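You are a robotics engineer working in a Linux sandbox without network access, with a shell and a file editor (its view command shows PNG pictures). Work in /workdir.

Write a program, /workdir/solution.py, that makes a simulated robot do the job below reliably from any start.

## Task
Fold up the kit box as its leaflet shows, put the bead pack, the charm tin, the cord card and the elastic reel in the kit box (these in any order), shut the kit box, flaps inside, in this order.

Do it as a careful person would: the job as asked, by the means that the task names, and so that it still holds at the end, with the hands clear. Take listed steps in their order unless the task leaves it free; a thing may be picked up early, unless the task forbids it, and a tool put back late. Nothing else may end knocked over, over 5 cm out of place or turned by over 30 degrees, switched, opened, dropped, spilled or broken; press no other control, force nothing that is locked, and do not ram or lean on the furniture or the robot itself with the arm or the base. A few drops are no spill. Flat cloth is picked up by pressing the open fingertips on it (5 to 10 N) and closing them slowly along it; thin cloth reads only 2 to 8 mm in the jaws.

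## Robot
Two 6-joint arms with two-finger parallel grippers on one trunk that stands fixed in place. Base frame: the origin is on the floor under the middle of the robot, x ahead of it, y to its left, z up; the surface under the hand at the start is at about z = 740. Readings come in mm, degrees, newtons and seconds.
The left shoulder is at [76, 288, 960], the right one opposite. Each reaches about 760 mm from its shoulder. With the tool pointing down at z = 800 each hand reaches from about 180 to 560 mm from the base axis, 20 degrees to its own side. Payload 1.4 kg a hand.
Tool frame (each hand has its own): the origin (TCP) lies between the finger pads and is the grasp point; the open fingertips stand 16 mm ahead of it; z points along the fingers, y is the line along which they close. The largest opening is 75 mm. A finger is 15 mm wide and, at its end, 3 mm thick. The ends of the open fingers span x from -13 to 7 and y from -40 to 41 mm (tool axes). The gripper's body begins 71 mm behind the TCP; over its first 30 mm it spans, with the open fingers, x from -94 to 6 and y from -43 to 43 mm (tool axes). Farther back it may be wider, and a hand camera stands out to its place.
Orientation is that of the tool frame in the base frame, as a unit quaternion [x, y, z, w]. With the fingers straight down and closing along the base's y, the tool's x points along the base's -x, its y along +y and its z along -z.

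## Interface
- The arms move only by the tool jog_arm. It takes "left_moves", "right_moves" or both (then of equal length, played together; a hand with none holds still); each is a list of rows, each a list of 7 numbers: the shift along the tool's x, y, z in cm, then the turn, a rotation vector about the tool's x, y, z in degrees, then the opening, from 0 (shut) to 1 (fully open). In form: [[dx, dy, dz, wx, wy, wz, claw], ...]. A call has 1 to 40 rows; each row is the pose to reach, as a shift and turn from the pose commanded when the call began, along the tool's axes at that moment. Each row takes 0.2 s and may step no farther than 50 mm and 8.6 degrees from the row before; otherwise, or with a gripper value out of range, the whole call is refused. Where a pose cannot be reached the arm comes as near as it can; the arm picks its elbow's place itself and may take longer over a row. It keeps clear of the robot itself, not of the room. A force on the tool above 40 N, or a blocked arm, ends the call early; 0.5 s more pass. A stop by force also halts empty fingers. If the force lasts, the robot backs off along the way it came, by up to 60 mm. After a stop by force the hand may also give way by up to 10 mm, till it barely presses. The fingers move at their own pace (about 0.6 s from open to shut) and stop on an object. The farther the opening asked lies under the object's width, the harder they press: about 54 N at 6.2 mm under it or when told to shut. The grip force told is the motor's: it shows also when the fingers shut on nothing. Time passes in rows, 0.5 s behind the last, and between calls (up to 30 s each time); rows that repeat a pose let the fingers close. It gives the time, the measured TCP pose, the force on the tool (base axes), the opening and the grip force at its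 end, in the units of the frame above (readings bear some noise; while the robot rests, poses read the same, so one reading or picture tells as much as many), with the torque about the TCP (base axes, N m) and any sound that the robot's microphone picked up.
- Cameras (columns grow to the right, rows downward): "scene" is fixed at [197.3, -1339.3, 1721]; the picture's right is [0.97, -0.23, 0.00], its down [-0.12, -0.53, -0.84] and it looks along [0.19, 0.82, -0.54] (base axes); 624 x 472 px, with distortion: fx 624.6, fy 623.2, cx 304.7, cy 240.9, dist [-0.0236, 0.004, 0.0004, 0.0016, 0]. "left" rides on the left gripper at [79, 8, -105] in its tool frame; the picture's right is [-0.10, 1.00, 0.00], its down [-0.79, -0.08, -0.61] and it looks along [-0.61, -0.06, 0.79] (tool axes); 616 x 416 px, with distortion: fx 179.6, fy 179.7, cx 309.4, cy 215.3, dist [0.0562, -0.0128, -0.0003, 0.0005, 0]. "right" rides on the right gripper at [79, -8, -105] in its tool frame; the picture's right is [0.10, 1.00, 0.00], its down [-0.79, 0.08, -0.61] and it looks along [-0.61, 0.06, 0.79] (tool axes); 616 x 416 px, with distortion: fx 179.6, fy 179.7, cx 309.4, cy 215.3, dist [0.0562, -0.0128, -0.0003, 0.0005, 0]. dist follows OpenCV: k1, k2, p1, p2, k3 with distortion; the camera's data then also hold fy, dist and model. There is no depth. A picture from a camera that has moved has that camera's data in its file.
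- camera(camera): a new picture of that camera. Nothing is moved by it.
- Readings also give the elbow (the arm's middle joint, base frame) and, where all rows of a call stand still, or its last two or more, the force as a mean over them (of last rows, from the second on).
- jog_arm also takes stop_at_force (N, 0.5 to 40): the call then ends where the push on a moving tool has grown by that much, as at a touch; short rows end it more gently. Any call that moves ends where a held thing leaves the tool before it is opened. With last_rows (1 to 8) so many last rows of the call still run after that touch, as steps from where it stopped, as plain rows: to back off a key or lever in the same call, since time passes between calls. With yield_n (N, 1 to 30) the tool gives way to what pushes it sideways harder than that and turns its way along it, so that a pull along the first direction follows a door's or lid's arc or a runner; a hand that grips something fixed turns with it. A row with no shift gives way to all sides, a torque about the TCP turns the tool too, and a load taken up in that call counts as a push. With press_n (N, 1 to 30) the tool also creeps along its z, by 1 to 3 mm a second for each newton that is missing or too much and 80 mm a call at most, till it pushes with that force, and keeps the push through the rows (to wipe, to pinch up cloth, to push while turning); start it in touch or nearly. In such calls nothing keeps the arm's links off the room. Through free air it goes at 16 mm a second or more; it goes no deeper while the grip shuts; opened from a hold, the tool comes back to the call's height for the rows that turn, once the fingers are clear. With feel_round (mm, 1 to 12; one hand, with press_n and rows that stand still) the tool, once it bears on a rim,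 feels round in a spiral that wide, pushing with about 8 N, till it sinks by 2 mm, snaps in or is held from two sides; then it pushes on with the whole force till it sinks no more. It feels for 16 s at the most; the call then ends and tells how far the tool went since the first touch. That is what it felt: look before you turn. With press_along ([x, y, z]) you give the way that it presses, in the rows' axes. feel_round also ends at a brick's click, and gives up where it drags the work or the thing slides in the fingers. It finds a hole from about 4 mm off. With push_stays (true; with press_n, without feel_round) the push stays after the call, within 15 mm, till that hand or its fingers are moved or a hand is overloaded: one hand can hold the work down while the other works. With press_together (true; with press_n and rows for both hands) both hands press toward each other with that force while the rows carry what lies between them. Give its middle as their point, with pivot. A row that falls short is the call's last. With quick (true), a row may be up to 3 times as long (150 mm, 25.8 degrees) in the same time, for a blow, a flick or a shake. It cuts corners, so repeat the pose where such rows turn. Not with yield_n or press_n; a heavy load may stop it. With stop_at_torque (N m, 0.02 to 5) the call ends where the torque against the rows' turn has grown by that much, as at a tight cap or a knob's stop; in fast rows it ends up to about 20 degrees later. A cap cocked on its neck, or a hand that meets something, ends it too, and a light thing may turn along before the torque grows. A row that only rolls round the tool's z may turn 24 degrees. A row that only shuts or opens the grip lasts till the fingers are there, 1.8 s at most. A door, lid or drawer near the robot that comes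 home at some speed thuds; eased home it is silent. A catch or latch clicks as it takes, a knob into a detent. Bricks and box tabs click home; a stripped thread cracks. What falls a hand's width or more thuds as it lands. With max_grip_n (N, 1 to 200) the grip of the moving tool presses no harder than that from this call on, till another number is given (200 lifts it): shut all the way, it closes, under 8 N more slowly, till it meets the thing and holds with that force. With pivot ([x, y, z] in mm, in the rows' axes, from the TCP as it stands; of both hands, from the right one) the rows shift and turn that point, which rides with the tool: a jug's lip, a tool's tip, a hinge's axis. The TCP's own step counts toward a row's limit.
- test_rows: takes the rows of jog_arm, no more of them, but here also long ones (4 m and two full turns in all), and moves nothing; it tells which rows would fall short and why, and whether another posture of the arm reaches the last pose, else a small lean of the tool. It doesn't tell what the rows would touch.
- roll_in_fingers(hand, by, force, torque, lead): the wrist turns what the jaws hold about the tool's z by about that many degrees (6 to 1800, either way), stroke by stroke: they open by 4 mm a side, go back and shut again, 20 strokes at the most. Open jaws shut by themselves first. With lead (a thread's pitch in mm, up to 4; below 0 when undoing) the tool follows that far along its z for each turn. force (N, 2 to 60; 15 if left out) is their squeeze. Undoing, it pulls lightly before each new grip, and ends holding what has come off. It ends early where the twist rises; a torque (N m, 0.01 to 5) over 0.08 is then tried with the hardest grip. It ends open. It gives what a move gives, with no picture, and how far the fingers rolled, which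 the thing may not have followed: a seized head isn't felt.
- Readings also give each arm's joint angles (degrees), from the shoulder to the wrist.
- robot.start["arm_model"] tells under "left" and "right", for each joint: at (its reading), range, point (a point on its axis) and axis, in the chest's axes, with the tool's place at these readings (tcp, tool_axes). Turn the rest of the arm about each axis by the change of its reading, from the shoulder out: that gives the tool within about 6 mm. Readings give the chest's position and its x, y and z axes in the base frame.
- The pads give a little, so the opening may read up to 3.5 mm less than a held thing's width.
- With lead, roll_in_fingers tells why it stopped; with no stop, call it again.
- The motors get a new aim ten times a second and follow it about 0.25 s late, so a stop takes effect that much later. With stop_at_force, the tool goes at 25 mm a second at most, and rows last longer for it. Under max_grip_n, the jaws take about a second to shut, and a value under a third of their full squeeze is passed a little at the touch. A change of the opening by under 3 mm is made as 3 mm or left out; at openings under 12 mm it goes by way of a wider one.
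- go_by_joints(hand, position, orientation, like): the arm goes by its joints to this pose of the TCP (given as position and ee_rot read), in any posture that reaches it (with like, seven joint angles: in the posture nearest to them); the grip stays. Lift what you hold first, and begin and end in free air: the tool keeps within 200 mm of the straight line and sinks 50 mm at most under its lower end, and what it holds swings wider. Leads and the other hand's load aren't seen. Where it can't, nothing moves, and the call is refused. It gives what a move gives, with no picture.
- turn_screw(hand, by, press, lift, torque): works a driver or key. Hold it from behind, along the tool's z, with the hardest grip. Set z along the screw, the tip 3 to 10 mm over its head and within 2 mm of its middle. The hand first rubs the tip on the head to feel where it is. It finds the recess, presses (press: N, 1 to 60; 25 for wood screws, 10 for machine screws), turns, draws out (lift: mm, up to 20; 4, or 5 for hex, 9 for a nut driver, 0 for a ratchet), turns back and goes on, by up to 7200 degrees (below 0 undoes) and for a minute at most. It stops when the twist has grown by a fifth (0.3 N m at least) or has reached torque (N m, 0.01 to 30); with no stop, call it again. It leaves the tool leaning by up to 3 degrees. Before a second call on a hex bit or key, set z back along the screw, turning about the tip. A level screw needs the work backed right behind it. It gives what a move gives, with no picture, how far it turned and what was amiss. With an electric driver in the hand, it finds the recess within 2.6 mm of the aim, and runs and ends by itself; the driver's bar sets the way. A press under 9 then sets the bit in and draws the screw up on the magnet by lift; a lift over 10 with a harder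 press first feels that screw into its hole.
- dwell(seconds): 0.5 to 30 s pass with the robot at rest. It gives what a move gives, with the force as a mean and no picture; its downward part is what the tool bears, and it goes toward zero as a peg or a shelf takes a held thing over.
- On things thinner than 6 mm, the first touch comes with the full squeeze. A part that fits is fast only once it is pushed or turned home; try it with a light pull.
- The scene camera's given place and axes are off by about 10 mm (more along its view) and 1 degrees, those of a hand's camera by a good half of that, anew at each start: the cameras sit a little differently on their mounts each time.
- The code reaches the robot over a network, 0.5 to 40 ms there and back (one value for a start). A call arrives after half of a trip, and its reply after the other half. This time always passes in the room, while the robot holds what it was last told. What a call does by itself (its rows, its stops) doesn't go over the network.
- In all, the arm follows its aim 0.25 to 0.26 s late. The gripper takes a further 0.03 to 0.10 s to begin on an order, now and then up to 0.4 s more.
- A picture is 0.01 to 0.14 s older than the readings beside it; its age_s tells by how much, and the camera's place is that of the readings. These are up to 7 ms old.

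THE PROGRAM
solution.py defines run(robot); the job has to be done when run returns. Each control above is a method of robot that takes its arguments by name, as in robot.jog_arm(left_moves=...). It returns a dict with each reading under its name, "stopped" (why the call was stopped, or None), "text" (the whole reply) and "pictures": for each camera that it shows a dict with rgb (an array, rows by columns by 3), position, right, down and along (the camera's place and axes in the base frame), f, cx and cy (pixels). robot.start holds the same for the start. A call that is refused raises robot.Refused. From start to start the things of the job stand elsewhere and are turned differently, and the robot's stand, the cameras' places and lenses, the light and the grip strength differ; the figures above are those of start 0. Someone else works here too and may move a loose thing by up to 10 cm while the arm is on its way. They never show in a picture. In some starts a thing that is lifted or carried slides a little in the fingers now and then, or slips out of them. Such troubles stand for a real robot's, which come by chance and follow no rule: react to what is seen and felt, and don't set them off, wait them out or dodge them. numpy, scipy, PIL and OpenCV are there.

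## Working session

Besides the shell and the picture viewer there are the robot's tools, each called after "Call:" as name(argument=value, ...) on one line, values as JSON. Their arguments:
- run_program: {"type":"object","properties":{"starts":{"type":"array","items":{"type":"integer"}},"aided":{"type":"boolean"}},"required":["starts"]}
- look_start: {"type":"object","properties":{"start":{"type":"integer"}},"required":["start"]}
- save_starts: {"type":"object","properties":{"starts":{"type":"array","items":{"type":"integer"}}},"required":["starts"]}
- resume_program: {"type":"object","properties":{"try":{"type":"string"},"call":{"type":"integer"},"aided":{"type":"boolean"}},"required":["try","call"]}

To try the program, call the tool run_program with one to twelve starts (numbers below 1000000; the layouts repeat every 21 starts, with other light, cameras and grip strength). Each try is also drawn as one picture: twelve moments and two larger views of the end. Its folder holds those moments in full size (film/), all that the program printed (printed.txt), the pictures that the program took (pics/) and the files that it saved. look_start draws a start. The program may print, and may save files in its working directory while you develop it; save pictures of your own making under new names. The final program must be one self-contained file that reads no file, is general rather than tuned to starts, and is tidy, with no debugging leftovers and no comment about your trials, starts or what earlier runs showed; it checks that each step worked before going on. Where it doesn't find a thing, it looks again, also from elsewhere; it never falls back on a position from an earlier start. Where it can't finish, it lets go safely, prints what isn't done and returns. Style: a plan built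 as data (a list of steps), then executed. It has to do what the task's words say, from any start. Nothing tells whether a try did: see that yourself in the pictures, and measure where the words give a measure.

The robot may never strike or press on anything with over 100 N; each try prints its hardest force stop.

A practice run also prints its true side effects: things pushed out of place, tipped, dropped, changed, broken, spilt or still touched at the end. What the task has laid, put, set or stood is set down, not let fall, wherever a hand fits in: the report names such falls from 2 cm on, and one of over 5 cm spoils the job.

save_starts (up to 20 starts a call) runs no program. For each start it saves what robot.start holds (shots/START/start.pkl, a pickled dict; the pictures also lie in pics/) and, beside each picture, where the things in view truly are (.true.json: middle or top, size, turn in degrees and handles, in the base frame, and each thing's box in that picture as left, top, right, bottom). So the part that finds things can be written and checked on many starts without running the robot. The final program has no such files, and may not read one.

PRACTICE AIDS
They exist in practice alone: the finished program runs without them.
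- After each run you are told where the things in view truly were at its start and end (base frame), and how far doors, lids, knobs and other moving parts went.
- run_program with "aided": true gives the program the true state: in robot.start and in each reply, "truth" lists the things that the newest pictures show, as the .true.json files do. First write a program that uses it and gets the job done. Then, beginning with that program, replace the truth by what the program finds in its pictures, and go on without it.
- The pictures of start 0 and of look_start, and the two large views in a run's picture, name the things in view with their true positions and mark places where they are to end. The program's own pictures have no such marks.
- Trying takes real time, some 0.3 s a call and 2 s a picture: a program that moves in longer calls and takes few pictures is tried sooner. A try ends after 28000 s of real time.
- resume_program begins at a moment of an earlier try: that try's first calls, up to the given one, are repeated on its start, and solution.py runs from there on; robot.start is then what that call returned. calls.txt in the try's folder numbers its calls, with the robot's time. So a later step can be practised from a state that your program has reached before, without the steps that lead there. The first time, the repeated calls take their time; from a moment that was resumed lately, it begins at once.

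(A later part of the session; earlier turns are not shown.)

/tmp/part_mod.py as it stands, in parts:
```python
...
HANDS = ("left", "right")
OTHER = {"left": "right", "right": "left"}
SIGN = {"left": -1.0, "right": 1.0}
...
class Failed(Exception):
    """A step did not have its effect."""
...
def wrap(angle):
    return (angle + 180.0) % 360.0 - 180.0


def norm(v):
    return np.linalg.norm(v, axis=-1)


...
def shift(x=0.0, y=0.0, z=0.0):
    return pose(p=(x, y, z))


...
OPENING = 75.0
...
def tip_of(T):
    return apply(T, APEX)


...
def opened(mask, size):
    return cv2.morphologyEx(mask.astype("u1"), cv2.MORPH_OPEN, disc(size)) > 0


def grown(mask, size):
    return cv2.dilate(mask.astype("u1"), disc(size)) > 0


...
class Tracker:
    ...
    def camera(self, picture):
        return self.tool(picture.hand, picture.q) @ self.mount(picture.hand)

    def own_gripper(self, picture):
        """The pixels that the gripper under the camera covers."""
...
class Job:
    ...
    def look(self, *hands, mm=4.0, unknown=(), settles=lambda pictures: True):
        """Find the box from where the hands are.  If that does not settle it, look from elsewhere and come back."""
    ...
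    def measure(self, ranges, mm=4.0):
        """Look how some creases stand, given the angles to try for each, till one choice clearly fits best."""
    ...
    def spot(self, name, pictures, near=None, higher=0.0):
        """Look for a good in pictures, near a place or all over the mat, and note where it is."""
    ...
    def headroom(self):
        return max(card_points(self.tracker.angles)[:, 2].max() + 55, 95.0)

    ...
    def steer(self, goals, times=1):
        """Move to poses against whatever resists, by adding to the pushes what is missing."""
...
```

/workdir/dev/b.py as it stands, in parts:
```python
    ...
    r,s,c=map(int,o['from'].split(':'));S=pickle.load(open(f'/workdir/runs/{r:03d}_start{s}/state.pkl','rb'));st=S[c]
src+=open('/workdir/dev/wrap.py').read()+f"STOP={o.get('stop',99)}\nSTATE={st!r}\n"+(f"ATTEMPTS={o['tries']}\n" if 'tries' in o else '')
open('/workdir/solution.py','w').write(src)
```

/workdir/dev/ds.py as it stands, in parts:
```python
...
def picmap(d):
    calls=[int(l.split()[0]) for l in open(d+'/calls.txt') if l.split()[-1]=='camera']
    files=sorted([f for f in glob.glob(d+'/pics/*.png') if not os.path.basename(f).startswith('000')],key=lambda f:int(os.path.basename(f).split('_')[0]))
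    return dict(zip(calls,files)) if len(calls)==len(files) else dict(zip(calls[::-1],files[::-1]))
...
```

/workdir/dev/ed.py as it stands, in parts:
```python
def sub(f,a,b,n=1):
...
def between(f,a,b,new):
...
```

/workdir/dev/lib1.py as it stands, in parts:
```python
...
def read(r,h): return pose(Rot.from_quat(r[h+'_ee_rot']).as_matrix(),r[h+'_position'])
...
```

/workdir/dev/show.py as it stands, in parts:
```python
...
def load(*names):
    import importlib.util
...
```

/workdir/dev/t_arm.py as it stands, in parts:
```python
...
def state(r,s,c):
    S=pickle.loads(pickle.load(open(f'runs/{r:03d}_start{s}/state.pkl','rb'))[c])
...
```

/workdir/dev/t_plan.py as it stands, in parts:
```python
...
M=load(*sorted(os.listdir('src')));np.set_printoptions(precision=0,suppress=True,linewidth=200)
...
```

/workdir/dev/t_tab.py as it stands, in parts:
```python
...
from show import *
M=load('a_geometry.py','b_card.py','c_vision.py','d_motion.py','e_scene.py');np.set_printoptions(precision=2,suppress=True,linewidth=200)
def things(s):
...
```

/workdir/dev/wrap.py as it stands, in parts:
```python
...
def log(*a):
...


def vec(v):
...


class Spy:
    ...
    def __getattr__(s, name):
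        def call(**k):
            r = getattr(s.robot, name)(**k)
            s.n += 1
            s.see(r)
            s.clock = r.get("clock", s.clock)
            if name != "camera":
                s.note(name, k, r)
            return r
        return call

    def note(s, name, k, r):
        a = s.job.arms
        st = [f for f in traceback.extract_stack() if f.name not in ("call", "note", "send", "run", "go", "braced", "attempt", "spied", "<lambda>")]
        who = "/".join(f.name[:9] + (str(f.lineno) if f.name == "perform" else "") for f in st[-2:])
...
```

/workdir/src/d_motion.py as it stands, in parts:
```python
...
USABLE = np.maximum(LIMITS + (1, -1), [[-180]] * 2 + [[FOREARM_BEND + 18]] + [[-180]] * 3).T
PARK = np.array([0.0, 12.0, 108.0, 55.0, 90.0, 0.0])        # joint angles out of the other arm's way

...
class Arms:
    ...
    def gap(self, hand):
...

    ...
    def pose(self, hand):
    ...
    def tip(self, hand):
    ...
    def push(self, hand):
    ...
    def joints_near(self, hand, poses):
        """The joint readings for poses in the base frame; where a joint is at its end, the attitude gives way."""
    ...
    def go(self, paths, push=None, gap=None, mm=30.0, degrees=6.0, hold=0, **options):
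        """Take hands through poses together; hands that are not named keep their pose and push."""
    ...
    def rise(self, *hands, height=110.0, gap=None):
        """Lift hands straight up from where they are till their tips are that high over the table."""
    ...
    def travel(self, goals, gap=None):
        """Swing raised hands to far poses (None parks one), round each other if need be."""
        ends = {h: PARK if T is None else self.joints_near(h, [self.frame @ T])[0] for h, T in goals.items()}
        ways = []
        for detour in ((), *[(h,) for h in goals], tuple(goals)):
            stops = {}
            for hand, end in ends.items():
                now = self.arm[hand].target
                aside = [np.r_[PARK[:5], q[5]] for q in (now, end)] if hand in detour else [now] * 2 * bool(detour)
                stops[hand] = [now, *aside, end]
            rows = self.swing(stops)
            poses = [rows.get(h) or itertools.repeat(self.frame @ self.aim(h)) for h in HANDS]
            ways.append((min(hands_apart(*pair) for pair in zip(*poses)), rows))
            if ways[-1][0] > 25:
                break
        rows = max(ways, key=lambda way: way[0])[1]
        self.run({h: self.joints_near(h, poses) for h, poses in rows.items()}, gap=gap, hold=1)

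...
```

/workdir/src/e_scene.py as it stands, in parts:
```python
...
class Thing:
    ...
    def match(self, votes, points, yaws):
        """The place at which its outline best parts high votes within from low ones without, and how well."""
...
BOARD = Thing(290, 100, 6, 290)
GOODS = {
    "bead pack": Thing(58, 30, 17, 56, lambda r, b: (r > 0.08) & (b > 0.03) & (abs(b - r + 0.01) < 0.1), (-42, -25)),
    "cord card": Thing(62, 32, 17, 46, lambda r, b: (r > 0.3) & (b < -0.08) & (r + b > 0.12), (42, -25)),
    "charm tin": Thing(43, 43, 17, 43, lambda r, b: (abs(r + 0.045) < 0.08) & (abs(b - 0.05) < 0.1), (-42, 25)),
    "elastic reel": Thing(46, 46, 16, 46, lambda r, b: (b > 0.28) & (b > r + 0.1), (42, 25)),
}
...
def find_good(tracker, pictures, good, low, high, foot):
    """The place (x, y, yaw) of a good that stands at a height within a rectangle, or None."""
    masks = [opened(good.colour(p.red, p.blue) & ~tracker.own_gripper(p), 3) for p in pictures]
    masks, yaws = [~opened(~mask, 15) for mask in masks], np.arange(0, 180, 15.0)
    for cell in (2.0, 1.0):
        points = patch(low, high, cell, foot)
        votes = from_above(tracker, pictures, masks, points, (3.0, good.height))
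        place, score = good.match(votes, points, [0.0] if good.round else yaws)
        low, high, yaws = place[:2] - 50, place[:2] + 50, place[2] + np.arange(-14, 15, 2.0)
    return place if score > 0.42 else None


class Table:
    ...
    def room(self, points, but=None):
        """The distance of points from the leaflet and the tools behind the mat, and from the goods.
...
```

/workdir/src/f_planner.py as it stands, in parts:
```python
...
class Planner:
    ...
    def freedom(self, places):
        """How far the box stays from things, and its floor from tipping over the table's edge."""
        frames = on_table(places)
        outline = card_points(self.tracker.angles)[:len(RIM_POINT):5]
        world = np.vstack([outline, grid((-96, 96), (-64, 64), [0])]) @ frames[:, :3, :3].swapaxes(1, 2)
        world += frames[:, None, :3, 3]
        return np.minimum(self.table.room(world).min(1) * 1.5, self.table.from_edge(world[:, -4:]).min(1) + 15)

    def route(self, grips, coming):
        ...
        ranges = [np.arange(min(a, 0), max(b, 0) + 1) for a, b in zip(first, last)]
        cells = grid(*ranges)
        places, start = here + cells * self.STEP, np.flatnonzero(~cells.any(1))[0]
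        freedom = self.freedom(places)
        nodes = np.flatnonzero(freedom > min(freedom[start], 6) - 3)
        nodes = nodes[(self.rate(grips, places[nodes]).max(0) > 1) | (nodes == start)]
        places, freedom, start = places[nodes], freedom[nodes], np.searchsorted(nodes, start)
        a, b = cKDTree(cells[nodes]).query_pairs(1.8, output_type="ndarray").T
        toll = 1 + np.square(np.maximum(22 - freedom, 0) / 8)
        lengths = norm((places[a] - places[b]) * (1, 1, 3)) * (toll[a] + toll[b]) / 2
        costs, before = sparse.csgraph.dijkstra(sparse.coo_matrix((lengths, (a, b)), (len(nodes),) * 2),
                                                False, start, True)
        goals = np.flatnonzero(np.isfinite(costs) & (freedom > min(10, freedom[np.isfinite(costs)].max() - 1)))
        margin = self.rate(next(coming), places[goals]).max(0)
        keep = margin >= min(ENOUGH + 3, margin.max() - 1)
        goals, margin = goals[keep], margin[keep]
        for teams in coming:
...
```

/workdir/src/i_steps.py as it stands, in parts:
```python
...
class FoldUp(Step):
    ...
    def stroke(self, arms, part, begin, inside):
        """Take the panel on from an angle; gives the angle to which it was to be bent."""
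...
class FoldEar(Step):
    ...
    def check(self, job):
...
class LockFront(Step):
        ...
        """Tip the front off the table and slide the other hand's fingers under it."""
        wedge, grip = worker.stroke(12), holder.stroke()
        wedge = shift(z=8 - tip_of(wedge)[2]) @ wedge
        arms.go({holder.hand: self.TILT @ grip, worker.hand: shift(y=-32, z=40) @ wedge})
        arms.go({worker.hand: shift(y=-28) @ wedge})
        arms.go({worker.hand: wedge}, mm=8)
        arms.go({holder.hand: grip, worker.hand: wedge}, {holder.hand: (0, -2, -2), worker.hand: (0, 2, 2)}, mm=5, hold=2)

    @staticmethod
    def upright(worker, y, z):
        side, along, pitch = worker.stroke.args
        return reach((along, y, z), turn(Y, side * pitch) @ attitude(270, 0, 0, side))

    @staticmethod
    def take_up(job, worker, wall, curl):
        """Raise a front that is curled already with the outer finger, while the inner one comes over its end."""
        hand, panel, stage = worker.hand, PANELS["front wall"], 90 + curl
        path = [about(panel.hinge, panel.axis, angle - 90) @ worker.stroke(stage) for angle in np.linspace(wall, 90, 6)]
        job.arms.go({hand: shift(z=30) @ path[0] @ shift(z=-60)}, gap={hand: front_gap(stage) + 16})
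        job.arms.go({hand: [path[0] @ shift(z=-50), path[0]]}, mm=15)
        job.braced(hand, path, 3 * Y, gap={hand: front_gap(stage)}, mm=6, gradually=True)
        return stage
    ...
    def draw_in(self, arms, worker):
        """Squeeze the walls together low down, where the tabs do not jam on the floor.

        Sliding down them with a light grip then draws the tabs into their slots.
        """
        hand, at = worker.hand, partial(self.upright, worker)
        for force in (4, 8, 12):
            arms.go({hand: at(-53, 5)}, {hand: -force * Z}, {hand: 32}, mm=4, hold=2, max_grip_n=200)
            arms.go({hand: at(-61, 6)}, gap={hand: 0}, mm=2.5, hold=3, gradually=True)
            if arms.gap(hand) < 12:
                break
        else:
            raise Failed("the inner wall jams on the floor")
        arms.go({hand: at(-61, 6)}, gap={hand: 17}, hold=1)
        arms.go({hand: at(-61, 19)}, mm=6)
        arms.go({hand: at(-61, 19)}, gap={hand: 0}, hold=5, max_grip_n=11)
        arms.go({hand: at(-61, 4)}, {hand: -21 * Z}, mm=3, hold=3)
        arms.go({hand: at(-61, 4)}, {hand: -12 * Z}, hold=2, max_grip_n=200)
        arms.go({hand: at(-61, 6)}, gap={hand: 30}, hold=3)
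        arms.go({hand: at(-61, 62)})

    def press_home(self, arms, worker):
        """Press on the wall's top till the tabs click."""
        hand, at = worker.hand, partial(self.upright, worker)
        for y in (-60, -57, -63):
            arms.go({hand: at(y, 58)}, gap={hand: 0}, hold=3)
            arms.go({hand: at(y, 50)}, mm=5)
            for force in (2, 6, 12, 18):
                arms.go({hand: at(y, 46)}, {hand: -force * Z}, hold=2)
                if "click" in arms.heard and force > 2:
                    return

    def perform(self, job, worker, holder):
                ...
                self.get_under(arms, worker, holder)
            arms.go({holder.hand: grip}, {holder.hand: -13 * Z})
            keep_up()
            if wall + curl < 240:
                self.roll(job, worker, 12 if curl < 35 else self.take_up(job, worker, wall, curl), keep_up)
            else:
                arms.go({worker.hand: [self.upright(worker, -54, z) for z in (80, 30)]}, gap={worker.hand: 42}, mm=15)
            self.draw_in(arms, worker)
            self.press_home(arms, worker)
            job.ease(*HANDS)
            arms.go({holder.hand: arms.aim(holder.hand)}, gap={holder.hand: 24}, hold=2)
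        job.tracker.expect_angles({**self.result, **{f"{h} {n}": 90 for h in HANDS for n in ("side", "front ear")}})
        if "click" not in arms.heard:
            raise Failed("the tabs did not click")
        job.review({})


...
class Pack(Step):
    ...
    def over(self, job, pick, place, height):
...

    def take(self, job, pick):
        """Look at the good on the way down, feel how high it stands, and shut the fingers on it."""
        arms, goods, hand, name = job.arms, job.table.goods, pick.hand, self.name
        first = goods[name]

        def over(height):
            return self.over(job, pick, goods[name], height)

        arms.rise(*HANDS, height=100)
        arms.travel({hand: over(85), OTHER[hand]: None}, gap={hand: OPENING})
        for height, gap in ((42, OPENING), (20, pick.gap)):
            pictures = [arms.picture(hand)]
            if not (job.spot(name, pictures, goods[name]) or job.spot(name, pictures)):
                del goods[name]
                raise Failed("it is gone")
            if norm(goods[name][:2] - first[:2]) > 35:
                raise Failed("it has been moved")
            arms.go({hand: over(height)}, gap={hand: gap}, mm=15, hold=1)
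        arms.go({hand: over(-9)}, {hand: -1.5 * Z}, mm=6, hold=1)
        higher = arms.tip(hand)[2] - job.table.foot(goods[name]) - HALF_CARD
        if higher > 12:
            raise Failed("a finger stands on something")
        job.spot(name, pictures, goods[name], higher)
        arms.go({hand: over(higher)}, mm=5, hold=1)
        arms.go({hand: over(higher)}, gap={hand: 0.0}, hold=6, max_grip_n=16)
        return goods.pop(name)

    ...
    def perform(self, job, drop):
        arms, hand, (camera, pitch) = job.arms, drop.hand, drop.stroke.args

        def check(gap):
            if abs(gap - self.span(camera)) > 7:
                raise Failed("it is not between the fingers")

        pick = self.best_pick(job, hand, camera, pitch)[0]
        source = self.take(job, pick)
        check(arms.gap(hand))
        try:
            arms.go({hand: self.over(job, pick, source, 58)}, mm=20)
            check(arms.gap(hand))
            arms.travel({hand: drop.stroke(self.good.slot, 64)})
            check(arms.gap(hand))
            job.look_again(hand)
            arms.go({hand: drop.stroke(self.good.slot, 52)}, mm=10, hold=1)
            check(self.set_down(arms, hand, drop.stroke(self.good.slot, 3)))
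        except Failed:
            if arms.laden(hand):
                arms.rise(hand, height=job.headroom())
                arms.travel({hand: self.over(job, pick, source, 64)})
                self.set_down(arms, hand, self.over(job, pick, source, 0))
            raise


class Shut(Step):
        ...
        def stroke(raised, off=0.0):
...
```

```bash
cd /workdir && cat > dev/w.sh <<'E'
#!/bin/bash
# w.sh RUN START FROM TO [width]: log between two calls, holder left out
awk -v a=$3 -v b=$4 '/^[0-9]/{n=$1+0} n>b{exit} n>=a&&!/get_in_st/' $(printf "/workdir/runs/%03d_start%s/log.txt" $1 $2) | sed -E 's/ [LR]\([^)]*\)e\([^)]*\)F\([^)]*\)g2G[456].//; s/-0([,)])/0\1/g; s/ p[0-9]+\// /; s/ roll\/follow/ f/' | cut -c1-${5:-140} | head -70
E
cat > /tmp/e.py <<'E'
import sys;sys.path.insert(0,'dev')
from ed import *
sub('f_planner.py','self.table.room(world).min(1) * 1.5,','self.table.room(world).min(1) * 0.8,')
sub('f_planner.py','np.maximum(22 - freedom, 0) / 8)','np.maximum(24 - freedom, 0) / 4)')
sub('d_motion.py','PARK = np.array([0.0, 12.0, 108.0, 55.0, 90.0, 0.0])  ','PARK = np.array([0.0, 8.0, 101.0, 62.0, 90.0, 0.0])   ')
sub('d_motion.py','''        ends = {h: PARK if T is None else self.joints_near(h, [self.frame @ T])[0] for h, T in goals.items()}
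        ways = []
''','''        ends, ways = {h: self.joints_near(h, [self.frame @ T])[0] for h, T in goals.items() if T is not None}, []
        for hand in goals.keys() - ends.keys():
            intrusion = SIGN[hand] * (self.frame @ goals[OTHER[hand]])[1, 3]
            ends[hand] = np.r_[np.interp(intrusion, [0, 220], [0, -35]), PARK[1:]]
''')
sub('e_scene.py','''    masks = [opened(good.colour(p.red, p.blue) & ~tracker.own_gripper(p), 3) for p in pictures]
    masks, yaws = [~opened(~mask, 15) for mask in masks], np.arange(0, 180, 15.0)
''','''    masks, yaws = [], np.arange(0, 180, 15.0)
    for picture in pictures:
        coloured = opened(good.colour(picture.red, picture.blue) & ~tracker.own_gripper(picture), 3)
        gleaming = (picture.blue > 0.06) & (picture.rgb[..., 1] > 140) & grown(opened(coloured, 7), 41)
        masks.append(~opened(~(coloured | gleaming), 15))
''')
s=open('src/i_steps.py').read()
for a,b in [
('arms.go({hand: at(-61, 4)}, {hand: -21 * Z}, mm=3, hold=3)','arms.go({hand: at(-61, 4)}, {hand: -17 * Z}, mm=3, hold=3)'),
('''    def press_home(self, arms, worker):
        """Press on the wall's top till the tabs click."""
        hand, at = worker.hand, partial(self.upright, worker)
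        for y in (-60, -57, -63):
            arms.go({hand: at(y, 58)}, gap={hand: 0}, hold=3)
            arms.go({hand: at(y, 50)}, mm=5)
            for force in (2, 6, 12, 18):
                arms.go({hand: at(y, 46)}, {hand: -force * Z}, hold=2)
                if "click" in arms.heard and force > 2:
                    return
''','''    def press_home(self, job, worker):
        """Press on the wall's top till the tabs click."""
        arms, hand, at = job.arms, worker.hand, partial(self.upright, worker)
        for y in (-60, -57, -63):
            arms.go({hand: shift(z=62 - arms.tip(hand)[2]) @ arms.pose(hand)})
            arms.go({hand: at(y, 58)}, gap={hand: 0}, hold=3)
            job.steer({hand: at(y, 51)}, 2)
            level = arms.push(hand) * (1, 1, 0)
            for force in (2, 6, 12, 17):
                arms.go({hand: at(y, 46)}, {hand: level - force * Z}, hold=2)
                if "click" in arms.heard and force > 2:
                    return
                if arms.tip(hand)[2] < 35:
                    break
'''),
('self.press_home(arms, worker)','self.press_home(job, worker)'),
('''        for height, gap in ((42, OPENING), (20, pick.gap)):
            pictures = [arms.picture(hand)]
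            if not (job.spot(name, pictures, goods[name]) or job.spot(name, pictures)):
                del goods[name]
                raise Failed("it is gone")
            if norm(goods[name][:2] - first[:2]) > 35:
                raise Failed("it has been moved")
            arms.go({hand: over(height)}, gap={hand: gap}, mm=15, hold=1)
''','''        pictures = [arms.picture(hand)]
        if not (job.spot(name, pictures, first) or job.spot(name, pictures)):
            del goods[name]
            raise Failed("it is gone")
        go_down(42, OPENING)
        if job.spot(name, closer := [arms.picture(hand)], goods[name]):
            pictures = closer
        go_down(20, pick.gap)
'''),
('''        arms.rise(*HANDS, height=100)
        arms.travel({hand: over(85), OTHER[hand]: None}, gap={hand: OPENING})
''','''        def go_down(height, gap):
            if norm(goods[name][:2] - first[:2]) > 35:
                raise Failed("it has been moved")
            arms.go({hand: over(height)}, gap={hand: gap}, mm=15, hold=1)

        high = self.headway(job, over(0), 95)
        arms.rise(hand, height=max(high, self.headway(job, arms.pose(hand), 100)))
        arms.rise(OTHER[hand], height=job.headroom())
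        arms.travel({hand: over(high), OTHER[hand]: None}, gap={hand: OPENING})
        arms.go({hand: over(85)})
'''),
('''    def take(self, job, pick):''','''    @staticmethod
    def headway(job, T, least):
        """How high a hand has to go between a pose and the box's floor; the lid may be in between."""
        return least if tip_of(T)[1] < 60 else job.headroom()

    def take(self, job, pick):'''),
('''        source = self.take(job, pick)
        check(arms.gap(hand))
        try:
            arms.go({hand: self.over(job, pick, source, 58)}, mm=20)
            check(arms.gap(hand))
            arms.travel({hand: drop.stroke(self.good.slot, 64)})
''','''        if pick is None:
            raise Failed("there is no room for the fingers")
        source = self.take(job, pick)
        check(arms.gap(hand))
        try:
            high = self.headway(job, arms.pose(hand), 62)
            arms.go({hand: self.over(job, pick, source, high - BOARD.height)}, mm=20)
            check(arms.gap(hand))
            arms.travel({hand: drop.stroke(self.good.slot, high), OTHER[hand]: None})
'''),
]:
    assert a in s,a;s=s.replace(a,b)
open('src/i_steps.py','w').write(s)
w=open('dev/wrap.py').read()
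w=w.replace('''                s.note(name, k, r)
''','''                s.note(name, k, r)
                if "leant" in r["text"] and s.n > getattr(s.__class__, "leant", 0) + 15:
                    s.__class__.leant = s.n
                    for c in ("scene", "left", "right"):
                        s.robot.camera(camera=c); s.n += 1
                    log(f"   pics@{s.n}", vec(r["left_joint angles"]), vec(r["right_joint angles"]))
''')
open('dev/wrap.py','w').write(w)
E
python3 /tmp/e.py; cat > dev/t_spot.py <<'E'
import sys;sys.path.insert(0,'dev')
from ds import *
out=[]
for d in sorted(glob.glob(f'runs/{int(sys.argv[1]):03d}_start*')):
    s=int(d.split('start')[1]);P=picmap(d);S=sorted(pickle.load(open(d+'/state.pkl','rb')));n=0;seen=set()
    for l in open(d+'/log.txt'):
        if l[0].isdigit(): n=int(l.split()[0]);who=l.split()[1]
        m=re.match(r'   spot (.*?) (None|[-\d,]+) true ([-\d,]+)',l)
        if m and n+1 in P and 'take' in who and n not in seen:
            seen.add(n);t=state(int(sys.argv[1]),s,max(k for k in S if k<=n)).tracker;p=picture(t,P[n+1],75);T=np.array(m[3].split(','),float)
            q=M.find_good(t,[p],M.GOODS[m[1]],T[:2]-60,T[:2]+60,6);old=None if m[2]=='None' else np.array(m[2].split(','),float)
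            out.append((m[1],np.inf if old is None else M.norm(old[:2]-T[:2]),np.inf if q is None else M.norm(q[:2]-T[:2])))
for g in M.GOODS: print(g,*[np.sort([o[k] for o in out if o[0]==g])[-8:] for k in (1,2)])
E
python3 dev/t_spot.py 72; (OMP_NUM_THREADS=1 python3 dev/t_plan.py 0 1 2 3 4 5 6 7 8 9 > /tmp/p1.txt 2>&1 & sleep 1; OMP_NUM_THREADS=1 python3 dev/t_plan.py 10 11 12 13 14 15 16 17 18 19 > /tmp/p2.txt 2>&1; wait); cat /tmp/p1.txt /tmp/p2.txt | grep -oE "^[0-9]+|\*\*[^ ]*|Error.*|>" | tr -d '\n' | sed 's/\([0-9]*\)>/ \1>/g; s/> >/>>/g; s/> >/>>/g'
```

```text
bead pack [ 3.  3.  4.  4.  4.  4.  9. 15.] [ 3.  4.  4.  4.  4.  4.  9. 14.]
cord card [3. 4. 5. 5. 7. 7. 7. 9.] [3. 4. 5. 5. 6. 6. 7. 9.]
charm tin [4. 4. 6. 6. 6. 7. 8. 8.] [4. 5. 6. 6. 6. 7. 8. 8.]
elastic reel [ 8.  9. 10. 11. inf inf inf inf] [ 8.  8.  9.  9.  9.  9. 11. 11.]
 0>>>> 1>>>>>> 2>>>>>> 3>>>>>> 4>>>>>> 5>>>>>> 6>>>>>> 7>>>>>**lfw4** >>>>**l3** > 8>>>>> 9>>>>> 10>>>>> 11>>>>>> 12>>>>>>> 13>>>>>> 14>>>>>>**l2** 15>>>>> 16>>>>>>>>>**l2** 17>>>>>> 18>>>>**l3** 19>>>>>>
```

```bash
cd /workdir && wc -l src/*.py && ls dev
```

```text
   215 src/a_geometry.py
   128 src/b_card.py
   372 src/c_vision.py
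   222 src/d_motion.py
   124 src/e_scene.py
   158 src/f_planner.py
   119 src/g_strokes.py
   259 src/h_job.py
   538 src/i_steps.py
  2135 total
b.py
ba.py
bak
body.py
body2.py
cal19.pkl
cal19b.pkl
cases.pkl
dry.py
ds.py
e1.py
e10.py
e11.py
e12.py
e13.py
e14.py
e15.py
e16.py
e17.py
e18.py
e19.py
e2.py
e20.py
e21.py
e22.py
e23.py
e24.py
e25.py
e26.py
e27.py
e28.py
e29.py
e3.py
e30.py
e31.py
e32.py
e33.py
e34.py
e35.py
e36.py
e37.py
e38.py
e39.py
e4.py
e5.py
e6.py
e7.py
e8.py
e9.py
ed.py
feats.pkl
flat.py
kin.py
last.sh
lay.py
ld.py
lf.sh
lf2.sh
lg.sh
lib0.py
lib1.py
mk.py
model.py
mont.py
ops.py
ov.py
p1.py
p2.py
p3.py
p4.py
p5.py
p6.py
pic.py
rect.py
rig2.py
rig3.py
show.py
sm.sh
st.py
t.py
t_arm.py
t_arm2.py
t_arm3.py
t_arm4.py
t_cal.py
t_case.py
t_col.py
t_feat.py
t_fit.py
t_lead.py
t_lf.py
t_lf2.py
t_map.py
t_mid.py
t_oh.py
t_plan.py
t_scan.py
t_spot.py
t_sur.py
t_tab.py
t_view.py
tabs.pkl
template.png
top.py
trk19.pkl
w.sh
wrap.py
x1.py
x2.py
```

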